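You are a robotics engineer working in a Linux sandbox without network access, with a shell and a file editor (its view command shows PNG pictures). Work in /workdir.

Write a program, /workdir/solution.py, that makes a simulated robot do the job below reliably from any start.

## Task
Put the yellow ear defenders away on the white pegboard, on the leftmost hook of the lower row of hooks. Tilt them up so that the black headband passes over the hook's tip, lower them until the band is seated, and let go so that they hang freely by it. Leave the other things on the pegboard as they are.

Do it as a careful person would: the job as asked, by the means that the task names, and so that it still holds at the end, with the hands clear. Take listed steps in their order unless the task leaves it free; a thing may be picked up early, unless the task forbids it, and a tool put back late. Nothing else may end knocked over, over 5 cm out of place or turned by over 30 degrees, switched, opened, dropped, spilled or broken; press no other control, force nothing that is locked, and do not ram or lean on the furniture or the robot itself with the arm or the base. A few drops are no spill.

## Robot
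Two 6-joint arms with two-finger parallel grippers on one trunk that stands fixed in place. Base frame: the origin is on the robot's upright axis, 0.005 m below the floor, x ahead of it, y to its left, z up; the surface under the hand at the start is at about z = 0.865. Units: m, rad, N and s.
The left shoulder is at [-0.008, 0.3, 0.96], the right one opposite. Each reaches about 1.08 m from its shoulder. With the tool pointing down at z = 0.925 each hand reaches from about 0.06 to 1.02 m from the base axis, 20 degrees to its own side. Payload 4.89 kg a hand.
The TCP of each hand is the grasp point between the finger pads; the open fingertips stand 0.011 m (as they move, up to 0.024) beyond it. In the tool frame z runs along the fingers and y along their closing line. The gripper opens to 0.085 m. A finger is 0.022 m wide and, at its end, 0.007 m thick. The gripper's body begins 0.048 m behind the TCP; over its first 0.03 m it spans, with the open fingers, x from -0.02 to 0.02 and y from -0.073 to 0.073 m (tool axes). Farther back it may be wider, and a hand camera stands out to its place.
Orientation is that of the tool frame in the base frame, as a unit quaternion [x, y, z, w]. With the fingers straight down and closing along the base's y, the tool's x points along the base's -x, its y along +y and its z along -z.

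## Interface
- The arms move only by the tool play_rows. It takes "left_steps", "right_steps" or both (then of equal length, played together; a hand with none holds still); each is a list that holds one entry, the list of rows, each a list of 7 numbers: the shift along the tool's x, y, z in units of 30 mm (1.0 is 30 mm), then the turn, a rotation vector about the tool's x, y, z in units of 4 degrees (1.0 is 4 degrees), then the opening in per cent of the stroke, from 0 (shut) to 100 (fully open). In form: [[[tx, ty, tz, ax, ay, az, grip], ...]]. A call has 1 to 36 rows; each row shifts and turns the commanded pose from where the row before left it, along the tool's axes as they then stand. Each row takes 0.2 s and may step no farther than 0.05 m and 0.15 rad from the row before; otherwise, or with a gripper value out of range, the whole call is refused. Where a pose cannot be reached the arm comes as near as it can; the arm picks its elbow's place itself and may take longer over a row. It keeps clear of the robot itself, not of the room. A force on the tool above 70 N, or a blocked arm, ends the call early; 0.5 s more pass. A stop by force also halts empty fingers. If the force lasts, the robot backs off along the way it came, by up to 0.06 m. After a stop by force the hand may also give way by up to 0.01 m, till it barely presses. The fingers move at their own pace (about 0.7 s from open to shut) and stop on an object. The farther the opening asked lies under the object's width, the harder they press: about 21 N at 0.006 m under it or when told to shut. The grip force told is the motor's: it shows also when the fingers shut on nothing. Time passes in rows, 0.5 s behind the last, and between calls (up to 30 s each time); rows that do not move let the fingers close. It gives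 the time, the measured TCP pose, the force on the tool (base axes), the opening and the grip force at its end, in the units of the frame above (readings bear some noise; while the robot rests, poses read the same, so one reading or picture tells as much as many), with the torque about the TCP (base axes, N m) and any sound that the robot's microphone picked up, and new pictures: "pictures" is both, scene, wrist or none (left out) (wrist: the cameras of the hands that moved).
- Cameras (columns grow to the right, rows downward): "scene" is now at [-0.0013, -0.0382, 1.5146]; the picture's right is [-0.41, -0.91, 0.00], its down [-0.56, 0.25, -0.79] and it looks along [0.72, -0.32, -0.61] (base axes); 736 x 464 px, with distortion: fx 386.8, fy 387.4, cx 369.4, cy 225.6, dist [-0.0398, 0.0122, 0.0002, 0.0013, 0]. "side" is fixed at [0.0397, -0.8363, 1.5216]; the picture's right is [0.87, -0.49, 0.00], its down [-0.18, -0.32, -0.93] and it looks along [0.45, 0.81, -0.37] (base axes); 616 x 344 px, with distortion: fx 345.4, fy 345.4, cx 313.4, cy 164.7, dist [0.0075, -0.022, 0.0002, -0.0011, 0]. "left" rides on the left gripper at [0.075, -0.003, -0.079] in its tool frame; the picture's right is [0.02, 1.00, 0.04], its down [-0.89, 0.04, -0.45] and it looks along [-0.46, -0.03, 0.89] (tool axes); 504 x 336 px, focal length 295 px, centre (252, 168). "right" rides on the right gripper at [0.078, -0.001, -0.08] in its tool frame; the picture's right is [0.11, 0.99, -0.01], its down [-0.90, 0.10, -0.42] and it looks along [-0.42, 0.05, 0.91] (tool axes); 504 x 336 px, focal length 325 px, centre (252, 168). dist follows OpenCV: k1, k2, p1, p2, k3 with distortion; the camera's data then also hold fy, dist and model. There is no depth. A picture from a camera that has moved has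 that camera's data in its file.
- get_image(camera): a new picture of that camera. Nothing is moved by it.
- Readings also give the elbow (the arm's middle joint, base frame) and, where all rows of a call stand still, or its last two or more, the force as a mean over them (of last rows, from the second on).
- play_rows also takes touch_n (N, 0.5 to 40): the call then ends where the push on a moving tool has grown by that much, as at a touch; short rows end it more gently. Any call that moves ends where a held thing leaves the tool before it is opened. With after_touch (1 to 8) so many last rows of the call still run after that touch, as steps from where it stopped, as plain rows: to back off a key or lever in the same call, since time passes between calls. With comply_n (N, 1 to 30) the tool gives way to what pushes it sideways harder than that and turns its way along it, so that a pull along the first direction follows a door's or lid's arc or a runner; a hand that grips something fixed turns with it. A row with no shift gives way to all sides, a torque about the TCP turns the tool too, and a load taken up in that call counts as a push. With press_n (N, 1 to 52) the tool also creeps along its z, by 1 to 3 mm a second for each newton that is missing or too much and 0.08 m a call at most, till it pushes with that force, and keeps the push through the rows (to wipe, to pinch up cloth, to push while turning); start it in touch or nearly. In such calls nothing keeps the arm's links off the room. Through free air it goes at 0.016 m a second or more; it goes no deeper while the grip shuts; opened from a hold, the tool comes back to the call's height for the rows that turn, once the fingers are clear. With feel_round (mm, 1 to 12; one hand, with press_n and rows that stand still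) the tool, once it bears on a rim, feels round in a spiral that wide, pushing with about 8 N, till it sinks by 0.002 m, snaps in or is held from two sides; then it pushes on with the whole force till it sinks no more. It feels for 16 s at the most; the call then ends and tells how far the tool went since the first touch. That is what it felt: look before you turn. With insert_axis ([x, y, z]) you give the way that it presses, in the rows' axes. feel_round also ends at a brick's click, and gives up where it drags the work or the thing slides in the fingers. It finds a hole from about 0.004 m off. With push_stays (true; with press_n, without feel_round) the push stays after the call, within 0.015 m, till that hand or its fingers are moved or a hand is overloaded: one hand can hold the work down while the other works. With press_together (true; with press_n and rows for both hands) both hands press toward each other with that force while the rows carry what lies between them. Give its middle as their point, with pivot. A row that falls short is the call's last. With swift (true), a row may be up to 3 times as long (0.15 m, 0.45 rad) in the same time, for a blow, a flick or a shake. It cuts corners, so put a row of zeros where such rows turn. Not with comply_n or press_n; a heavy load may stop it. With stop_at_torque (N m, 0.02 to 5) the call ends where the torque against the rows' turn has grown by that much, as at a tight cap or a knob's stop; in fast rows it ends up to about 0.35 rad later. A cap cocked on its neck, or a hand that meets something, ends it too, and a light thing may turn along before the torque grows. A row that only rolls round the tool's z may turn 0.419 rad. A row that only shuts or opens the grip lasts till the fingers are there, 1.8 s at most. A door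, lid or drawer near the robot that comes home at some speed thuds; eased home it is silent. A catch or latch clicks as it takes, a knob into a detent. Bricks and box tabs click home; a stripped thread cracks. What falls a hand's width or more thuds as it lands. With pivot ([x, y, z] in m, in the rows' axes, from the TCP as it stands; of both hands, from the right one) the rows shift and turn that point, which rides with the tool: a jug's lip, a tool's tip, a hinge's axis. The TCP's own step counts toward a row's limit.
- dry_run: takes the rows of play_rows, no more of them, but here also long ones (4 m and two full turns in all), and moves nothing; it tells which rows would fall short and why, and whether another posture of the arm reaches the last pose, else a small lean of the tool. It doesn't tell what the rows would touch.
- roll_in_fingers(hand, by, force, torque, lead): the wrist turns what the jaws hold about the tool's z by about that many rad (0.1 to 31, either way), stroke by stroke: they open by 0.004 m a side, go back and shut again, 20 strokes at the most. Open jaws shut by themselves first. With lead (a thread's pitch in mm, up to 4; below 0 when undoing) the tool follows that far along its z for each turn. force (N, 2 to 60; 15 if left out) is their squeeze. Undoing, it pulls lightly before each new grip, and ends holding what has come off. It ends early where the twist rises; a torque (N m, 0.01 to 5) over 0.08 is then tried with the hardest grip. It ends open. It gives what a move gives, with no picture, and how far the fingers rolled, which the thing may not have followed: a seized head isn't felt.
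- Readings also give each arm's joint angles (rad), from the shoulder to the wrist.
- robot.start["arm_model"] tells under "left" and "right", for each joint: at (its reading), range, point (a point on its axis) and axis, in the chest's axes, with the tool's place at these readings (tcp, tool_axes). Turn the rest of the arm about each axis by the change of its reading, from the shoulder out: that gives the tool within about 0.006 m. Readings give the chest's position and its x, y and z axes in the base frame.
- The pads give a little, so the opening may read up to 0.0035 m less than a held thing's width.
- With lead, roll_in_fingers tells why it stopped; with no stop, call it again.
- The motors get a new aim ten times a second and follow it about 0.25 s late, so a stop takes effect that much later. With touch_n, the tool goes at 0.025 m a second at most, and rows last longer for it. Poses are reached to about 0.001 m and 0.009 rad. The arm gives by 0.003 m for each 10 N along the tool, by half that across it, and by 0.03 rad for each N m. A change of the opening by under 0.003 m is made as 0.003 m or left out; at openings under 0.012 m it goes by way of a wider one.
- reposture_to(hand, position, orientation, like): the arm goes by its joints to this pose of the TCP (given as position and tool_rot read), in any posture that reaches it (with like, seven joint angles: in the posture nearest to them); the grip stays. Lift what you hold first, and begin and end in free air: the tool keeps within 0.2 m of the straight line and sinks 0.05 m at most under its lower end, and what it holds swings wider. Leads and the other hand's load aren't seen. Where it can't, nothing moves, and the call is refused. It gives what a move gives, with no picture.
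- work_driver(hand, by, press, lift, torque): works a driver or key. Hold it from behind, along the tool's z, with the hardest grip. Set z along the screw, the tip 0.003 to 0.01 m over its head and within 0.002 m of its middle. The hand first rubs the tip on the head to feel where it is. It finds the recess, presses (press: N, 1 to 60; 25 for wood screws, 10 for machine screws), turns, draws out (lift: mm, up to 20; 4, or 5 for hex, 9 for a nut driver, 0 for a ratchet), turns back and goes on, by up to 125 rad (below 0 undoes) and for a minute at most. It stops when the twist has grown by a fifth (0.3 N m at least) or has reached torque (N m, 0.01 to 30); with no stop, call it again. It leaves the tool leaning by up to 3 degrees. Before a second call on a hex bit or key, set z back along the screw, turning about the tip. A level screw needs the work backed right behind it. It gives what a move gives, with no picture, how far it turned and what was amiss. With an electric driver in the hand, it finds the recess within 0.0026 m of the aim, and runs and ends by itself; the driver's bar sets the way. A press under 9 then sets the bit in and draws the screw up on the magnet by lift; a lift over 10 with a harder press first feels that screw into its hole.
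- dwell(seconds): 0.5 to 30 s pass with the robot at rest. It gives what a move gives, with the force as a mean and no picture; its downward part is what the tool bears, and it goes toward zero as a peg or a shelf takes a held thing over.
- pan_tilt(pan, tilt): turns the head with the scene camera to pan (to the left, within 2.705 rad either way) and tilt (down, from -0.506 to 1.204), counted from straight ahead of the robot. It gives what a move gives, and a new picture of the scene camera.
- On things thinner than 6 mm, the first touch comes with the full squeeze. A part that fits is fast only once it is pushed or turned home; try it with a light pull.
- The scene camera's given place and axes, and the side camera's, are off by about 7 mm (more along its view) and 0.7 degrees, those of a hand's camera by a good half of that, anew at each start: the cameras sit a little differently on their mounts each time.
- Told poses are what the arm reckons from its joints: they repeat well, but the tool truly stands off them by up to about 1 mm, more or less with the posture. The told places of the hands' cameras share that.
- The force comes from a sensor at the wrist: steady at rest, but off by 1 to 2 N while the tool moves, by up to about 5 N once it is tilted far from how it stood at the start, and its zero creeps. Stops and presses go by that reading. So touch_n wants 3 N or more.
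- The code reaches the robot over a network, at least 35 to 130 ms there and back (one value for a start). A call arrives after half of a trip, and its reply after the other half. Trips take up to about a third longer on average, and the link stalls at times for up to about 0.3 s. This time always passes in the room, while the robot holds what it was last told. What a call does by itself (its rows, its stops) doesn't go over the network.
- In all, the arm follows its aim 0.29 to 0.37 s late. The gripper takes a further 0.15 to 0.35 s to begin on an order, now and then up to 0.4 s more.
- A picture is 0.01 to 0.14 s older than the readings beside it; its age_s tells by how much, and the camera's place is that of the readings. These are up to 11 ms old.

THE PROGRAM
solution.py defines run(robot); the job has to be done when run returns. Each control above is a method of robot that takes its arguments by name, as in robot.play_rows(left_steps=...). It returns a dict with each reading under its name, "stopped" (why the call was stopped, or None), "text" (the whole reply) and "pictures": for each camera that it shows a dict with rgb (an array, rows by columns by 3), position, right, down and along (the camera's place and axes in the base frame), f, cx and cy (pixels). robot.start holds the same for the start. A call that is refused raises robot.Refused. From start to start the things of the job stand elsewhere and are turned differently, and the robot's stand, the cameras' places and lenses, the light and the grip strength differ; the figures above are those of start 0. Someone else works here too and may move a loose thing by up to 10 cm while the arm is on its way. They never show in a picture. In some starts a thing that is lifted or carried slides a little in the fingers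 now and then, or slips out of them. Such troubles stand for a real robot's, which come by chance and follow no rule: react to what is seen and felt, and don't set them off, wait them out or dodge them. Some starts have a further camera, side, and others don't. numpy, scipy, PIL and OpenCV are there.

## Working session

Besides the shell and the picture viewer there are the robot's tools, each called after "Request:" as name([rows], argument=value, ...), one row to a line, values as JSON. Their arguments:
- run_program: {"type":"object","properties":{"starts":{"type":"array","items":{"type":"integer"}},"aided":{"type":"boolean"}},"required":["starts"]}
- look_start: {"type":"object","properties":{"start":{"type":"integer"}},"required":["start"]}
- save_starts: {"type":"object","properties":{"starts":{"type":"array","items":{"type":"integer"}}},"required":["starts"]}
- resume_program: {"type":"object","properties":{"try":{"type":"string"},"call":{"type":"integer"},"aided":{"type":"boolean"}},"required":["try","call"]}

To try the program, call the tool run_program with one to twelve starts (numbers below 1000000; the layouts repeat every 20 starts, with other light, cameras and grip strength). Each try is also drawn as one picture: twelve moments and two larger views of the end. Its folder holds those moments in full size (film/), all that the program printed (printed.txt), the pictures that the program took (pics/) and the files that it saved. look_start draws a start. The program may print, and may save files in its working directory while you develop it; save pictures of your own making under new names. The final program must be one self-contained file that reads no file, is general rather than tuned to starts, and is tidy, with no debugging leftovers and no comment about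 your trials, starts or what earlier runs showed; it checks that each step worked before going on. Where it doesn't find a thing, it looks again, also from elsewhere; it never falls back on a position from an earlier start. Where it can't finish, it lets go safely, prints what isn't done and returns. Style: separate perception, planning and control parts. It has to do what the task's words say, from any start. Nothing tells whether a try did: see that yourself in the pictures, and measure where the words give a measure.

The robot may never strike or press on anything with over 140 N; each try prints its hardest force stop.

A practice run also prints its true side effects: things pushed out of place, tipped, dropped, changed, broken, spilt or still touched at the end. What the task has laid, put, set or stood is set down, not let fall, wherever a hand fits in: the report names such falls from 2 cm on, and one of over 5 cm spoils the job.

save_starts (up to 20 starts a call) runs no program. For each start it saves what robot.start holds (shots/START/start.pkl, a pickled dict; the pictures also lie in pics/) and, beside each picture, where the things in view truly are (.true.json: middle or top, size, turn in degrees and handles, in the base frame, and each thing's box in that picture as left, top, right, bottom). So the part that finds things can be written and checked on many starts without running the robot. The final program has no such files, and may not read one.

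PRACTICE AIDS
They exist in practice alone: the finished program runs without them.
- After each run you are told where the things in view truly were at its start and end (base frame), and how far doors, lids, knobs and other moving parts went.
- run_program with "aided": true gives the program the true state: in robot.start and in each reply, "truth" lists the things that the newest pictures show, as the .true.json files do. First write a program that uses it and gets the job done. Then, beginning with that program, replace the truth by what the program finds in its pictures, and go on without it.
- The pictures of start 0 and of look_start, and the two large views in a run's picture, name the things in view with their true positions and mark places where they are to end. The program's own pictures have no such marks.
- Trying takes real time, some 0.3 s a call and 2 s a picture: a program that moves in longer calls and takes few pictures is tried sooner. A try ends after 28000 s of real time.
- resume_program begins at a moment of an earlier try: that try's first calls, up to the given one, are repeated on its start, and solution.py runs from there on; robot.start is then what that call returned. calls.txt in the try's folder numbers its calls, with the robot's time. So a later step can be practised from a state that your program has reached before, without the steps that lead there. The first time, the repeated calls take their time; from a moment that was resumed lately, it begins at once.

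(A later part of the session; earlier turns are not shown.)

Request:
run_program(starts=[200,201,202,203,204,205,206,207,208,209])

```text
start 200: the program ran to its end; ended at 102 s after 65 calls; force stops 0; side effects: none; picture: runs/034_start200/film.png
truly, at the start (base frame, m): ear defenders middle [0.392, -0.265, 0.906], turned -14.0 degrees; bottom left pegboard hook top [0.918, 0.017, 1.327], turned -90.0 degrees
truly, at the end (base frame, m): ear defenders middle [0.906, 0.019, 1.243], turned -91.0 degrees; bottom left pegboard hook top [0.918, 0.017, 1.327], turned -90.0 degrees
truly, parts that move: parts scale tare button slides from 0 (shut) to 2 (open) mm: -0 at the start, -0 to -0 on the way, -0 at the end; top right small parts cabinet drawer slides from 0 (shut) to 125 (open) mm: 0 at the start, 0 to 0 on the way, 0 at the end; second right small parts cabinet drawer slides from 0 (shut) to 125 (open) mm: 0 at the start, 0 to 0 on the way, 0 at the end; first aid cabinet door turns from 0 (shut) to 105 (open) degrees: 0 at the start, 0 to 0 on the way, 0 at the end; top middle small parts cabinet drawer slides from 0 (shut) to 125 (open) mm: 0 at the start, 0 to 0 on the way, 0 at the end; third right small parts cabinet drawer slides from 0 (shut) to 125 (open) mm: 0 at the start, 0 to 0 on the way, 0 at the end; second middle small parts cabinet drawer slides from 0 (shut) to 125 (open) mm: 0 at the start, 0 to 0 on the way, 0 at the end; middle bench drawer slides from 0 (shut) to 360 (open) mm: 0 at the start, 0 to 0 on the way, 0 at the end
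Done: the ear defenders hang by their band on the hook.

start 201: the program ran to its end; ended at 102 s after 65 calls; force stops 0; side effects: none; picture: runs/034_start201/film.png
truly, at the start (base frame, m): ear defenders middle [0.349, -0.094, 0.9], turned 153.0 degrees; bottom left pegboard hook top [0.998, -0.035, 1.32], turned -97.0 degrees
truly, at the end (base frame, m): ear defenders middle [0.986, -0.034, 1.237], turned -97.0 degrees; bottom left pegboard hook top [0.998, -0.035, 1.32], turned -97.0 degrees
truly, parts that move: parts scale tare button slides from 0 (shut) to 2 (open) mm: -0 at the start, -0 to -0 on the way, -0 at the end; top right small parts cabinet drawer slides from 0 (shut) to 125 (open) mm: 0 at the start, 0 to 0 on the way, 0 at the end; second right small parts cabinet drawer slides from 0 (shut) to 125 (open) mm: 0 at the start, 0 to 0 on the way, 0 at the end; first aid cabinet door turns from 0 (shut) to 105 (open) degrees: -0 at the start, -0 to -0 on the way, -0 at the end; top middle small parts cabinet drawer slides from 0 (shut) to 125 (open) mm: 0 at the start, 0 to 0 on the way, 0 at the end; third right small parts cabinet drawer slides from 0 (shut) to 125 (open) mm: 0 at the start, 0 to 0 on the way, 0 at the end; second middle small parts cabinet drawer slides from 0 (shut) to 125 (open) mm: 0 at the start, 0 to 0 on the way, 0 at the end; bottom right small parts cabinet drawer slides from 0 (shut) to 125 (open) mm: 0 at the start, 0 to 0 on the way, 0 at the end
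Done: the ear defenders hang by their band on the hook.

start 202: the program ran to its end; ended at 102 s after 65 calls; force stops 0; side effects: none; picture: runs/034_start202/film.png
truly, at the start (base frame, m): ear defenders middle [0.347, 0.013, 0.911], turned 135.0 degrees; bottom left pegboard hook top [0.935, 0.036, 1.332], turned -88.0 degrees
truly, at the end (base frame, m): ear defenders middle [0.922, 0.036, 1.248], turned -88.0 degrees; bottom left pegboard hook top [0.935, 0.036, 1.332], turned -88.0 degrees
truly, parts that move: parts scale tare button slides from 0 (shut) to 2 (open) mm: -0 at the start, -0 to -0 on the way, -0 at the end; top right small parts cabinet drawer slides from 0 (shut) to 125 (open) mm: 0 at the start, 0 to 0 on the way, 0 at the end; second right small parts cabinet drawer slides from 0 (shut) to 125 (open) mm: 0 at the start, 0 to 0 on the way, 0 at the end; third right small parts cabinet drawer slides from 0 (shut) to 125 (open) mm: 0 at the start, 0 to 0 on the way, 0 at the end; first aid cabinet door turns from 0 (shut) to 105 (open) degrees: 0 at the start, 0 to 0 on the way, 0 at the end; top middle small parts cabinet drawer slides from 0 (shut) to 125 (open) mm: 0 at the start, 0 to 0 on the way, 0 at the end; second middle small parts cabinet drawer slides from 0 (shut) to 125 (open) mm: 0 at the start, 0 to 0 on the way, 0 at the end; bottom right small parts cabinet drawer slides from 0 (shut) to 125 (open) mm: 0 at the start, 0 to 0 on the way, 0 at the end
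Done: the ear defenders hang by their band on the hook.

start 203: the program ran to its end; ended at 122 s after 78 calls; force stops 0; side effects: none; picture: runs/034_start203/film.png
truly, at the start (base frame, m): ear defenders middle [0.374, 0.004, 0.906], turned -145.0 degrees; bottom left pegboard hook top [0.937, 0.083, 1.327], turned -86.0 degrees
truly, at the end (base frame, m): ear defenders middle [0.925, 0.083, 1.243], turned -86.0 degrees; bottom left pegboard hook top [0.937, 0.083, 1.327], turned -86.0 degrees
truly, parts that move: parts scale tare button slides from 0 (shut) to 2 (open) mm: -0 at the start, -0 to -0 on the way, -0 at the end; top right small parts cabinet drawer slides from 0 (shut) to 125 (open) mm: 0 at the start, 0 to 0 on the way, 0 at the end; second right small parts cabinet drawer slides from 0 (shut) to 125 (open) mm: 0 at the start, 0 to 0 on the way, 0 at the end; first aid cabinet door turns from 0 (shut) to 105 (open) degrees: 0 at the start, 0 to 0 on the way, 0 at the end; top middle small parts cabinet drawer slides from 0 (shut) to 125 (open) mm: 0 at the start, 0 to 0 on the way, 0 at the end; third right small parts cabinet drawer slides from 0 (shut) to 125 (open) mm: 0 at the start, 0 to 0 on the way, 0 at the end; second middle small parts cabinet drawer slides from 0 (shut) to 125 (open) mm: 0 at the start, 0 to 0 on the way, 0 at the end; bottom right small parts cabinet drawer slides from 0 (shut) to 125 (open) mm: 0 at the start, 0 to 0 on the way, 0 at the end
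Setback: the ear defenders are not where they were seen.
Done: the ear defenders hang by their band on the hook.

start 204: the program ran to its end; ended at 143 s after 86 calls; force stops 0; side effects: none; picture: runs/034_start204/film.png
truly, at the start (base frame, m): ear defenders middle [0.362, -0.062, 0.906], turned -2.0 degrees; bottom left pegboard hook top [0.969, 0.177, 1.327], turned -85.0 degrees
truly, at the end (base frame, m): ear defenders middle [0.957, 0.179, 1.243], turned -85.0 degrees; bottom left pegboard hook top [0.969, 0.177, 1.327], turned -85.0 degrees
truly, parts that move: parts scale tare button slides from 0 (shut) to 2 (open) mm: -0 at the start, -0 to -0 on the way, -0 at the end; top right small parts cabinet drawer slides from 0 (shut) to 125 (open) mm: 0 at the start, 0 to 0 on the way, 0 at the end; second right small parts cabinet drawer slides from 0 (shut) to 125 (open) mm: 0 at the start, 0 to 0 on the way, 0 at the end; first aid cabinet door turns from 0 (shut) to 105 (open) degrees: 0 at the start, 0 to 0 on the way, 0 at the end; top middle small parts cabinet drawer slides from 0 (shut) to 125 (open) mm: 0 at the start, 0 to 0 on the way, 0 at the end; third right small parts cabinet drawer slides from 0 (shut) to 125 (open) mm: 0 at the start, 0 to 0 on the way, 0 at the end; second middle small parts cabinet drawer slides from 0 (shut) to 125 (open) mm: 0 at the start, 0 to 0 on the way, 0 at the end; bottom right small parts cabinet drawer slides from 0 (shut) to 125 (open) mm: 0 at the start, 0 to 0 on the way, 0 at the end
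Setback: the ear defenders slipped out of the fingers.
Done: the ear defenders hang by their band on the hook.

start 205: the program ran to its end; ended at 129 s after 78 calls; force stops 0; side effects: none; picture: runs/034_start205/film.png
truly, at the start (base frame, m): ear defenders middle [0.349, -0.167, 0.904], turned -77.0 degrees; bottom left pegboard hook top [0.963, 0.223, 1.325], turned -86.0 degrees
truly, at the end (base frame, m): ear defenders middle [0.95, 0.226, 1.241], turned -85.0 degrees; bottom left pegboard hook top [0.963, 0.223, 1.325], turned -86.0 degrees
truly, parts that move: parts scale tare button slides from 0 (shut) to 2 (open) mm: -0 at the start, -0 to -0 on the way, -0 at the end; top right small parts cabinet drawer slides from 0 (shut) to 125 (open) mm: 0 at the start, 0 to 0 on the way, 0 at the end; second right small parts cabinet drawer slides from 0 (shut) to 125 (open) mm: 0 at the start, 0 to 0 on the way, 0 at the end; first aid cabinet door turns from 0 (shut) to 105 (open) degrees: 0 at the start, 0 to 0 on the way, 0 at the end; top middle small parts cabinet drawer slides from 0 (shut) to 125 (open) mm: 0 at the start, 0 to 0 on the way, 0 at the end; third right small parts cabinet drawer slides from 0 (shut) to 125 (open) mm: 0 at the start, 0 to 0 on the way, 0 at the end; second middle small parts cabinet drawer slides from 0 (shut) to 125 (open) mm: 0 at the start, 0 to 0 on the way, 0 at the end; bottom right small parts cabinet drawer slides from 0 (shut) to 125 (open) mm: 0 at the start, 0 to 0 on the way, 0 at the end
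Setback: the ear defenders are not where they were seen.
Done: the ear defenders hang by their band on the hook.

start 206: the program ran to its end; ended at 100 s after 65 calls; force stops 0; side effects: none; picture: runs/034_start206/film.png
truly, at the start (base frame, m): ear defenders middle [0.286, 0.148, 0.896], turned 169.0 degrees; bottom left pegboard hook top [0.919, 0.075, 1.317], turned -89.0 degrees
truly, at the end (base frame, m): ear defenders middle [0.906, 0.077, 1.233], turned -90.0 degrees; bottom left pegboard hook top [0.919, 0.075, 1.317], turned -89.0 degrees
truly, parts that move: parts scale tare button slides from 0 (shut) to 2 (open) mm: -0 at the start, -0 to -0 on the way, -0 at the end; top right small parts cabinet drawer slides from 0 (shut) to 125 (open) mm: 0 at the start, 0 to 0 on the way, 0 at the end; second right small parts cabinet drawer slides from 0 (shut) to 125 (open) mm: 0 at the start, 0 to 0 on the way, 0 at the end; first aid cabinet door turns from 0 (shut) to 105 (open) degrees: 0 at the start, 0 to 0 on the way, 0 at the end; top middle small parts cabinet drawer slides from 0 (shut) to 125 (open) mm: 0 at the start, 0 to 0 on the way, 0 at the end; third right small parts cabinet drawer slides from 0 (shut) to 125 (open) mm: 0 at the start, 0 to 0 on the way, 0 at the end; second middle small parts cabinet drawer slides from 0 (shut) to 125 (open) mm: 0 at the start, 0 to 0 on the way, 0 at the end; bottom right small parts cabinet drawer slides from 0 (shut) to 125 (open) mm: 0 at the start, 0 to 0 on the way, 0 at the end
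Done: the ear defenders hang by their band on the hook.

start 207: the program ran to its end; ended at 134 s after 78 calls; force stops 0; side effects: none; picture: runs/034_start207/film.png
truly, at the start (base frame, m): ear defenders middle [0.366, -0.168, 0.9], turned 30.0 degrees; bottom left pegboard hook top [0.971, 0.103, 1.321], turned -95.0 degrees
truly, at the end (base frame, m): ear defenders middle [0.959, 0.105, 1.237], turned -95.0 degrees; bottom left pegboard hook top [0.971, 0.103, 1.321], turned -95.0 degrees
truly, parts that move: parts scale tare button slides from 0 (shut) to 2 (open) mm: -0 at the start, -0 to -0 on the way, -0 at the end; top right small parts cabinet drawer slides from 0 (shut) to 125 (open) mm: 0 at the start, 0 to 0 on the way, 0 at the end; second right small parts cabinet drawer slides from 0 (shut) to 125 (open) mm: 0 at the start, 0 to 0 on the way, 0 at the end; first aid cabinet door turns from 0 (shut) to 105 (open) degrees: 0 at the start, 0 to 0 on the way, 0 at the end; top middle small parts cabinet drawer slides from 0 (shut) to 125 (open) mm: 0 at the start, 0 to 0 on the way, 0 at the end; third right small parts cabinet drawer slides from 0 (shut) to 125 (open) mm: 0 at the start, 0 to 0 on the way, 0 at the end; second middle small parts cabinet drawer slides from 0 (shut) to 125 (open) mm: 0 at the start, 0 to 0 on the way, 0 at the end; bottom right small parts cabinet drawer slides from 0 (shut) to 125 (open) mm: 0 at the start, 0 to 0 on the way, 0 at the end
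Setback: the ear defenders are not where they were seen.
Done: the ear defenders hang by their band on the hook.

start 208: the program ran to its end; ended at 101 s after 65 calls; force stops 0; side effects: none; picture: runs/034_start208/film.png
truly, at the start (base frame, m): ear defenders middle [0.308, 0.068, 0.908], turned 11.0 degrees; bottom left pegboard hook top [0.936, 0.033, 1.329], turned -89.0 degrees
truly, at the end (base frame, m): ear defenders middle [0.924, 0.033, 1.245], turned -89.0 degrees; bottom left pegboard hook top [0.936, 0.033, 1.329], turned -89.0 degrees
truly, parts that move: parts scale tare button slides from 0 (shut) to 2 (open) mm: -0 at the start, -0 to -0 on the way, -0 at the end; top right small parts cabinet drawer slides from 0 (shut) to 125 (open) mm: 0 at the start, 0 to 0 on the way, 0 at the end; second right small parts cabinet drawer slides from 0 (shut) to 125 (open) mm: 0 at the start, 0 to 0 on the way, 0 at the end; first aid cabinet door turns from 0 (shut) to 105 (open) degrees: 0 at the start, 0 to 0 on the way, 0 at the end; top middle small parts cabinet drawer slides from 0 (shut) to 125 (open) mm: 0 at the start, 0 to 0 on the way, 0 at the end; third right small parts cabinet drawer slides from 0 (shut) to 125 (open) mm: 0 at the start, 0 to 0 on the way, 0 at the end; second middle small parts cabinet drawer slides from 0 (shut) to 125 (open) mm: 0 at the start, 0 to 0 on the way, 0 at the end; bottom right small parts cabinet drawer slides from 0 (shut) to 125 (open) mm: 0 at the start, 0 to 0 on the way, 0 at the end
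Done: the ear defenders hang by their band on the hook.

start 209: the program ran to its end; ended at 117 s after 71 calls; force stops 0; side effects: none; picture: runs/034_start209/film.png
truly, at the start (base frame, m): ear defenders middle [0.353, -0.045, 0.893], turned 108.0 degrees; bottom left pegboard hook top [0.974, 0.03, 1.314], turned -87.0 degrees
truly, at the end (base frame, m): ear defenders middle [0.961, 0.033, 1.23], turned -89.0 degrees; bottom left pegboard hook top [0.974, 0.03, 1.314], turned -87.0 degrees
truly, parts that move: parts scale tare button slides from 0 (shut) to 2 (open) mm: -0 at the start, -0 to -0 on the way, -0 at the end; top right small parts cabinet drawer slides from 0 (shut) to 125 (open) mm: 0 at the start, 0 to 0 on the way, 0 at the end; second right small parts cabinet drawer slides from 0 (shut) to 125 (open) mm: 0 at the start, 0 to 0 on the way, 0 at the end; first aid cabinet door turns from 0 (shut) to 105 (open) degrees: 0 at the start, 0 to 0 on the way, 0 at the end; top middle small parts cabinet drawer slides from 0 (shut) to 125 (open) mm: 0 at the start, 0 to 0 on the way, 0 at the end; third right small parts cabinet drawer slides from 0 (shut) to 125 (open) mm: 0 at the start, 0 to 0 on the way, 0 at the end; second middle small parts cabinet drawer slides from 0 (shut) to 125 (open) mm: 0 at the start, 0 to 0 on the way, 0 at the end; bottom right small parts cabinet drawer slides from 0 (shut) to 125 (open) mm: 0 at the start, 0 to 0 on the way, 0 at the end
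Done: the ear defenders hang by their band on the hook.
```

Request:
run_program(starts=[210,211,212,213,214,215,216,217,218,219])

```text
start 210: the program ran to its end; ended at 135 s after 81 calls; force stops 0; side effects: none; picture: runs/035_start210/film.png
truly, at the start (base frame, m): ear defenders middle [0.334, 0.075, 0.892], turned 98.0 degrees; bottom left pegboard hook top [0.928, -0.004, 1.312], turned -91.0 degrees
truly, at the end (base frame, m): ear defenders middle [0.917, 0.0, 1.228], turned -91.0 degrees; bottom left pegboard hook top [0.928, -0.004, 1.312], turned -91.0 degrees
truly, parts that move: parts scale tare button slides from 0 (shut) to 2 (open) mm: -0 at the start, -0 to -0 on the way, -0 at the end; top right small parts cabinet drawer slides from 0 (shut) to 125 (open) mm: 0 at the start, 0 to 0 on the way, 0 at the end; second right small parts cabinet drawer slides from 0 (shut) to 125 (open) mm: 0 at the start, 0 to 0 on the way, 0 at the end; third right small parts cabinet drawer slides from 0 (shut) to 125 (open) mm: 0 at the start, 0 to 0 on the way, 0 at the end; first aid cabinet door turns from 0 (shut) to 105 (open) degrees: 0 at the start, 0 to 0 on the way, 0 at the end; top middle small parts cabinet drawer slides from 0 (shut) to 125 (open) mm: 0 at the start, 0 to 0 on the way, 0 at the end; second middle small parts cabinet drawer slides from 0 (shut) to 125 (open) mm: 0 at the start, 0 to 0 on the way, 0 at the end; spray bottle trigger turns from 0 (shut) to 20 (open) degrees: -0 at the start, -0 to -0 on the way, -0 at the end
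Setback: the ear defenders are not where they were seen.
Done: the ear defenders hang by their band on the hook.

start 211: the program ran to its end; ended at 123 s after 78 calls; force stops 0; side effects: none; picture: runs/035_start211/film.png
truly, at the start (base frame, m): ear defenders middle [0.302, 0.103, 0.893], turned -117.0 degrees; bottom left pegboard hook top [0.94, 0.149, 1.314], turned -84.0 degrees
truly, at the end (base frame, m): ear defenders middle [0.928, 0.15, 1.23], turned -85.0 degrees; bottom left pegboard hook top [0.94, 0.149, 1.314], turned -84.0 degrees
truly, parts that move: parts scale tare button slides from 0 (shut) to 2 (open) mm: -0 at the start, -0 to -0 on the way, -0 at the end; top right small parts cabinet drawer slides from 0 (shut) to 125 (open) mm: 0 at the start, 0 to 0 on the way, 0 at the end; second right small parts cabinet drawer slides from 0 (shut) to 125 (open) mm: 0 at the start, 0 to 0 on the way, 0 at the end; first aid cabinet door turns from 0 (shut) to 105 (open) degrees: 0 at the start, 0 to 0 on the way, 0 at the end; top middle small parts cabinet drawer slides from 0 (shut) to 125 (open) mm: 0 at the start, 0 to 0 on the way, 0 at the end; third right small parts cabinet drawer slides from 0 (shut) to 125 (open) mm: 0 at the start, 0 to 0 on the way, 0 at the end; second middle small parts cabinet drawer slides from 0 (shut) to 125 (open) mm: 0 at the start, 0 to 0 on the way, 0 at the end; bottom right small parts cabinet drawer slides from 0 (shut) to 125 (open) mm: 0 at the start, 0 to 0 on the way, 0 at the end
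Setback: the ear defenders are not where they were seen.
Done: the ear defenders hang by their band on the hook.

start 212: the program ran to its end; ended at 105 s after 65 calls; force stops 0; side effects: none; picture: runs/035_start212/film.png
truly, at the start (base frame, m): ear defenders middle [0.393, -0.142, 0.893], turned 122.0 degrees; bottom left pegboard hook top [0.942, 0.038, 1.314], turned -89.0 degrees
truly, at the end (base frame, m): ear defenders middle [0.931, 0.041, 1.23], turned -89.0 degrees; bottom left pegboard hook top [0.942, 0.038, 1.314], turned -89.0 degrees
truly, parts that move: parts scale tare button slides from 0 (shut) to 2 (open) mm: -0 at the start, -0 to -0 on the way, -0 at the end; top right small parts cabinet drawer slides from 0 (shut) to 125 (open) mm: 0 at the start, 0 to 0 on the way, 0 at the end; second right small parts cabinet drawer slides from 0 (shut) to 125 (open) mm: 0 at the start, 0 to 0 on the way, 0 at the end; first aid cabinet door turns from 0 (shut) to 105 (open) degrees: 0 at the start, 0 to 0 on the way, 0 at the end; top middle small parts cabinet drawer slides from 0 (shut) to 125 (open) mm: 0 at the start, 0 to 0 on the way, 0 at the end; third right small parts cabinet drawer slides from 0 (shut) to 125 (open) mm: 0 at the start, 0 to 0 on the way, 0 at the end; second middle small parts cabinet drawer slides from 0 (shut) to 125 (open) mm: 0 at the start, 0 to 0 on the way, 0 at the end; bottom right small parts cabinet drawer slides from 0 (shut) to 125 (open) mm: 0 at the start, 0 to 0 on the way, 0 at the end
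Done: the ear defenders hang by their band on the hook.

start 213: the program ran to its end; ended at 101 s after 65 calls; force stops 0; side effects: none; picture: runs/035_start213/film.png
truly, at the start (base frame, m): ear defenders middle [0.377, -0.216, 0.898], turned -11.0 degrees; bottom left pegboard hook top [0.922, -0.015, 1.319], turned -92.0 degrees
truly, at the end (base frame, m): ear defenders middle [0.91, -0.013, 1.236], turned -93.0 degrees; bottom left pegboard hook top [0.922, -0.015, 1.319], turned -92.0 degrees
truly, parts that move: parts scale tare button slides from 0 (shut) to 2 (open) mm: -0 at the start, -0 to -0 on the way, -0 at the end; top right small parts cabinet drawer slides from 0 (shut) to 125 (open) mm: 0 at the start, 0 to 0 on the way, 0 at the end; second right small parts cabinet drawer slides from 0 (shut) to 125 (open) mm: 0 at the start, 0 to 0 on the way, 0 at the end; first aid cabinet door turns from 0 (shut) to 105 (open) degrees: 0 at the start, 0 to 0 on the way, 0 at the end; top middle small parts cabinet drawer slides from 0 (shut) to 125 (open) mm: 0 at the start, 0 to 0 on the way, 0 at the end; third right small parts cabinet drawer slides from 0 (shut) to 125 (open) mm: 0 at the start, 0 to 0 on the way, 0 at the end; second middle small parts cabinet drawer slides from 0 (shut) to 125 (open) mm: 0 at the start, 0 to 0 on the way, 0 at the end; bottom right small parts cabinet drawer slides from 0 (shut) to 125 (open) mm: 0 at the start, 0 to 0 on the way, 0 at the end
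Done: the ear defenders hang by their band on the hook.

start 214: the program ran to its end; ended at 106 s after 66 calls; force stops 0; side effects: none; picture: runs/035_start214/film.png
truly, at the start (base frame, m): ear defenders middle [0.358, -0.31, 0.896], turned 18.0 degrees; bottom left pegboard hook top [0.939, -0.036, 1.316], turned -94.0 degrees
truly, at the end (base frame, m): ear defenders middle [0.927, -0.035, 1.233], turned -93.0 degrees; bottom left pegboard hook top [0.939, -0.036, 1.316], turned -94.0 degrees
truly, parts that move: parts scale tare button slides from 0 (shut) to 2 (open) mm: -0 at the start, -0 to -0 on the way, -0 at the end; top right small parts cabinet drawer slides from 0 (shut) to 125 (open) mm: 0 at the start, 0 to 0 on the way, 0 at the end; second right small parts cabinet drawer slides from 0 (shut) to 125 (open) mm: 0 at the start, 0 to 0 on the way, 0 at the end; first aid cabinet door turns from 0 (shut) to 105 (open) degrees: 0 at the start, 0 to 0 on the way, 0 at the end; top middle small parts cabinet drawer slides from 0 (shut) to 125 (open) mm: 0 at the start, 0 to 0 on the way, 0 at the end; third right small parts cabinet drawer slides from 0 (shut) to 125 (open) mm: 0 at the start, 0 to 0 on the way, 0 at the end; second middle small parts cabinet drawer slides from 0 (shut) to 125 (open) mm: 0 at the start, 0 to 0 on the way, 0 at the end; bottom right small parts cabinet drawer slides from 0 (shut) to 125 (open) mm: 0 at the start, 0 to 0 on the way, 0 at the end
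Done: the ear defenders hang by their band on the hook.

start 215: the program ran to its end; ended at 100 s after 65 calls; force stops 0; side effects: none; picture: runs/035_start215/film.png
truly, at the start (base frame, m): ear defenders middle [0.374, -0.216, 0.901], turned -113.0 degrees; bottom left pegboard hook top [0.94, -0.065, 1.322], turned -95.0 degrees
truly, at the end (base frame, m): ear defenders middle [0.929, -0.062, 1.238], turned -95.0 degrees; bottom left pegboard hook top [0.94, -0.065, 1.322], turned -95.0 degrees
truly, parts that move: parts scale tare button slides from 0 (shut) to 2 (open) mm: -0 at the start, -0 to -0 on the way, -0 at the end; top right small parts cabinet drawer slides from 0 (shut) to 125 (open) mm: 0 at the start, 0 to 0 on the way, 0 at the end; second right small parts cabinet drawer slides from 0 (shut) to 125 (open) mm: 0 at the start, 0 to 0 on the way, 0 at the end; first aid cabinet door turns from 0 (shut) to 105 (open) degrees: 0 at the start, 0 to 0 on the way, 0 at the end; top middle small parts cabinet drawer slides from 0 (shut) to 125 (open) mm: 0 at the start, 0 to 0 on the way, 0 at the end; third right small parts cabinet drawer slides from 0 (shut) to 125 (open) mm: 0 at the start, 0 to 0 on the way, 0 at the end; second middle small parts cabinet drawer slides from 0 (shut) to 125 (open) mm: 0 at the start, 0 to 0 on the way, 0 at the end; bottom right small parts cabinet drawer slides from 0 (shut) to 125 (open) mm: 0 at the start, 0 to 0 on the way, 0 at the end
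Done: the ear defenders hang by their band on the hook.

start 216: the program ran to its end; ended at 174 s after 105 calls; force stops 0; side effects: none; picture: runs/035_start216/film.png
truly, at the start (base frame, m): ear defenders middle [0.306, 0.074, 0.892], turned -178.0 degrees; bottom left pegboard hook top [0.95, 0.04, 1.313], turned -86.0 degrees
truly, at the end (base frame, m): ear defenders middle [0.937, 0.039, 1.229], turned -86.0 degrees; bottom left pegboard hook top [0.95, 0.04, 1.313], turned -86.0 degrees
truly, parts that move: top right small parts cabinet drawer slides from 0 (shut) to 125 (open) mm: 0 at the start, 0 to 0 on the way, 0 at the end; parts scale tare button slides from 0 (shut) to 2 (open) mm: -0 at the start, -0 to -0 on the way, -0 at the end; second right small parts cabinet drawer slides from 0 (shut) to 125 (open) mm: 0 at the start, 0 to 0 on the way, 0 at the end; first aid cabinet door turns from 0 (shut) to 105 (open) degrees: 0 at the start, 0 to 0 on the way, 0 at the end; top middle small parts cabinet drawer slides from 0 (shut) to 125 (open) mm: 0 at the start, 0 to 0 on the way, 0 at the end; third right small parts cabinet drawer slides from 0 (shut) to 125 (open) mm: 0 at the start, 0 to 0 on the way, 0 at the end; second middle small parts cabinet drawer slides from 0 (shut) to 125 (open) mm: 0 at the start, 0 to 0 on the way, 0 at the end; bottom right small parts cabinet drawer slides from 0 (shut) to 125 (open) mm: 0 at the start, 0 to 0 on the way, 0 at the end
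Setback: the ear defenders slipped out of the fingers.
Setback: the ear defenders slipped out of the fingers.
Done: the ear defenders hang by their band on the hook.

start 217: the program ran to its end; ended at 105 s after 65 calls; force stops 0; side effects: none; picture: runs/035_start217/film.png
truly, at the start (base frame, m): ear defenders middle [0.396, 0.072, 0.905], turned 56.0 degrees; bottom left pegboard hook top [0.931, 0.054, 1.326], turned -88.0 degrees
truly, at the end (base frame, m): ear defenders middle [0.918, 0.054, 1.242], turned -88.0 degrees; bottom left pegboard hook top [0.931, 0.054, 1.326], turned -88.0 degrees
truly, parts that move: parts scale tare button slides from 0 (shut) to 2 (open) mm: -0 at the start, -0 to -0 on the way, -0 at the end; top right small parts cabinet drawer slides from 0 (shut) to 125 (open) mm: 0 at the start, 0 to 0 on the way, 0 at the end; second right small parts cabinet drawer slides from 0 (shut) to 125 (open) mm: 0 at the start, 0 to 0 on the way, 0 at the end; third right small parts cabinet drawer slides from 0 (shut) to 125 (open) mm: 0 at the start, 0 to 0 on the way, 0 at the end; first aid cabinet door turns from 0 (shut) to 105 (open) degrees: 0 at the start, 0 to 0 on the way, 0 at the end; top middle small parts cabinet drawer slides from 0 (shut) to 125 (open) mm: 0 at the start, 0 to 0 on the way, 0 at the end; second middle small parts cabinet drawer slides from 0 (shut) to 125 (open) mm: 0 at the start, 0 to 0 on the way, 0 at the end; bottom right small parts cabinet drawer slides from 0 (shut) to 125 (open) mm: 0 at the start, 0 to 0 on the way, 0 at the end
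Done: the ear defenders hang by their band on the hook.

start 218: the program ran to its end; ended at 182 s after 98 calls; force stops 0; side effects: none; picture: runs/035_start218/film.png
truly, at the start (base frame, m): ear defenders middle [0.312, -0.15, 0.892], turned 34.0 degrees; bottom left pegboard hook top [0.928, 0.087, 1.313], turned -89.0 degrees
truly, at the end (base frame, m): ear defenders middle [0.916, 0.09, 1.229], turned -89.0 degrees; bottom left pegboard hook top [0.928, 0.087, 1.313], turned -89.0 degrees
truly, parts that move: parts scale tare button slides from 0 (shut) to 2 (open) mm: -0 at the start, -0 to -0 on the way, -0 at the end; top right small parts cabinet drawer slides from 0 (shut) to 125 (open) mm: 0 at the start, 0 to 0 on the way, 0 at the end; second right small parts cabinet drawer slides from 0 (shut) to 125 (open) mm: 0 at the start, 0 to 0 on the way, 0 at the end; first aid cabinet door turns from 0 (shut) to 105 (open) degrees: 0 at the start, 0 to 0 on the way, 0 at the end; top middle small parts cabinet drawer slides from 0 (shut) to 125 (open) mm: 0 at the start, 0 to 0 on the way, 0 at the end; third right small parts cabinet drawer slides from 0 (shut) to 125 (open) mm: 0 at the start, 0 to 0 on the way, 0 at the end; second middle small parts cabinet drawer slides from 0 (shut) to 125 (open) mm: 0 at the start, 0 to 0 on the way, 0 at the end; bottom right small parts cabinet drawer slides from 0 (shut) to 125 (open) mm: 0 at the start, 0 to 0 on the way, 0 at the end
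Setback: the ear defenders have swung too far in the fingers.
Done: the ear defenders hang by their band on the hook.

start 219: the program ran to its end; ended at 100 s after 65 calls; force stops 0; side effects: none; picture: runs/035_start219/film.png
truly, at the start (base frame, m): ear defenders middle [0.414, 0.108, 0.9], turned -170.0 degrees; bottom left pegboard hook top [0.935, 0.05, 1.321], turned -90.0 degrees
truly, at the end (base frame, m): ear defenders middle [0.924, 0.053, 1.237], turned -90.0 degrees; bottom left pegboard hook top [0.935, 0.05, 1.321], turned -90.0 degrees
truly, parts that move: parts scale tare button slides from 0 (shut) to 2 (open) mm: -0 at the start, -0 to -0 on the way, -0 at the end; top right small parts cabinet drawer slides from 0 (shut) to 125 (open) mm: 0 at the start, 0 to 0 on the way, 0 at the end; second right small parts cabinet drawer slides from 0 (shut) to 125 (open) mm: 0 at the start, 0 to 0 on the way, 0 at the end; first aid cabinet door turns from 0 (shut) to 105 (open) degrees: 0 at the start, 0 to 0 on the way, 0 at the end; top middle small parts cabinet drawer slides from 0 (shut) to 125 (open) mm: 0 at the start, 0 to 0 on the way, 0 at the end; third right small parts cabinet drawer slides from 0 (shut) to 125 (open) mm: 0 at the start, 0 to 0 on the way, 0 at the end; second middle small parts cabinet drawer slides from 0 (shut) to 125 (open) mm: 0 at the start, 0 to 0 on the way, 0 at the end; bottom right small parts cabinet drawer slides from 0 (shut) to 125 (open) mm: 0 at the start, 0 to 0 on the way, 0 at the end
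Done: the ear defenders hang by their band on the hook.
```

```bash
cd /workdir && python - <<'E'
import glob,cv2,numpy as np
ims=[]
for d in sorted(glob.glob('runs/*_start2[01][0-9]')):
    im=cv2.resize(cv2.imread(sorted(glob.glob(d+'/pics/*.png'))[-1])[10:260,130:410][::-1,::-1].copy(),None,fx=.9,fy=.9,interpolation=cv2.INTER_AREA)
    cv2.putText(im,d[-3:],(4,16),0,0.55,(0,0,255),2); ims.append(im)
cv2.imwrite('dev/ends.png',np.vstack([np.hstack(ims[i:i+5]) for i in range(0,len(ims),5)]))
E
cmp solution.py dev/final_v2.py && cmp solution.py runs/*_start219/solution.py && echo same
```

```text
same
```

View /workdir/dev/ends.png

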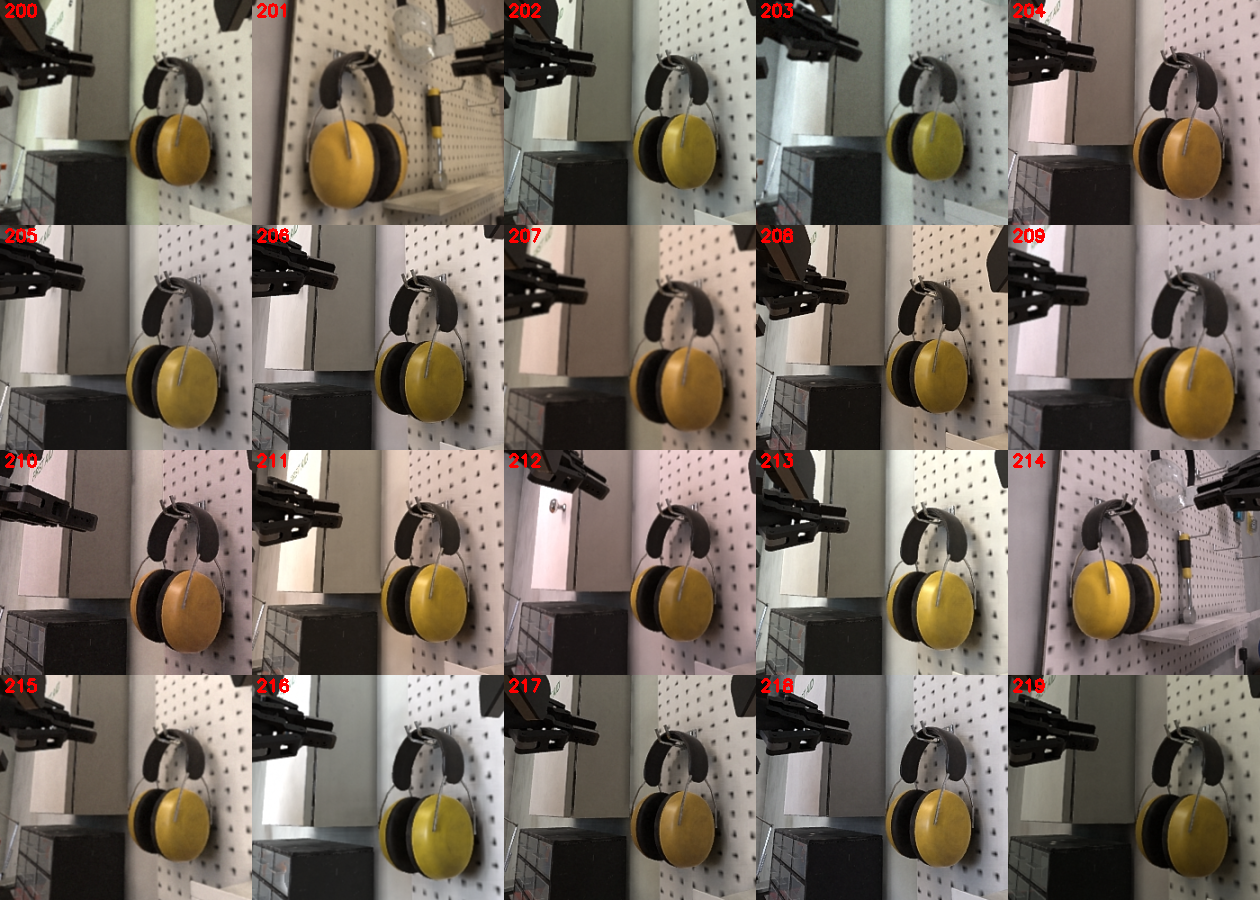

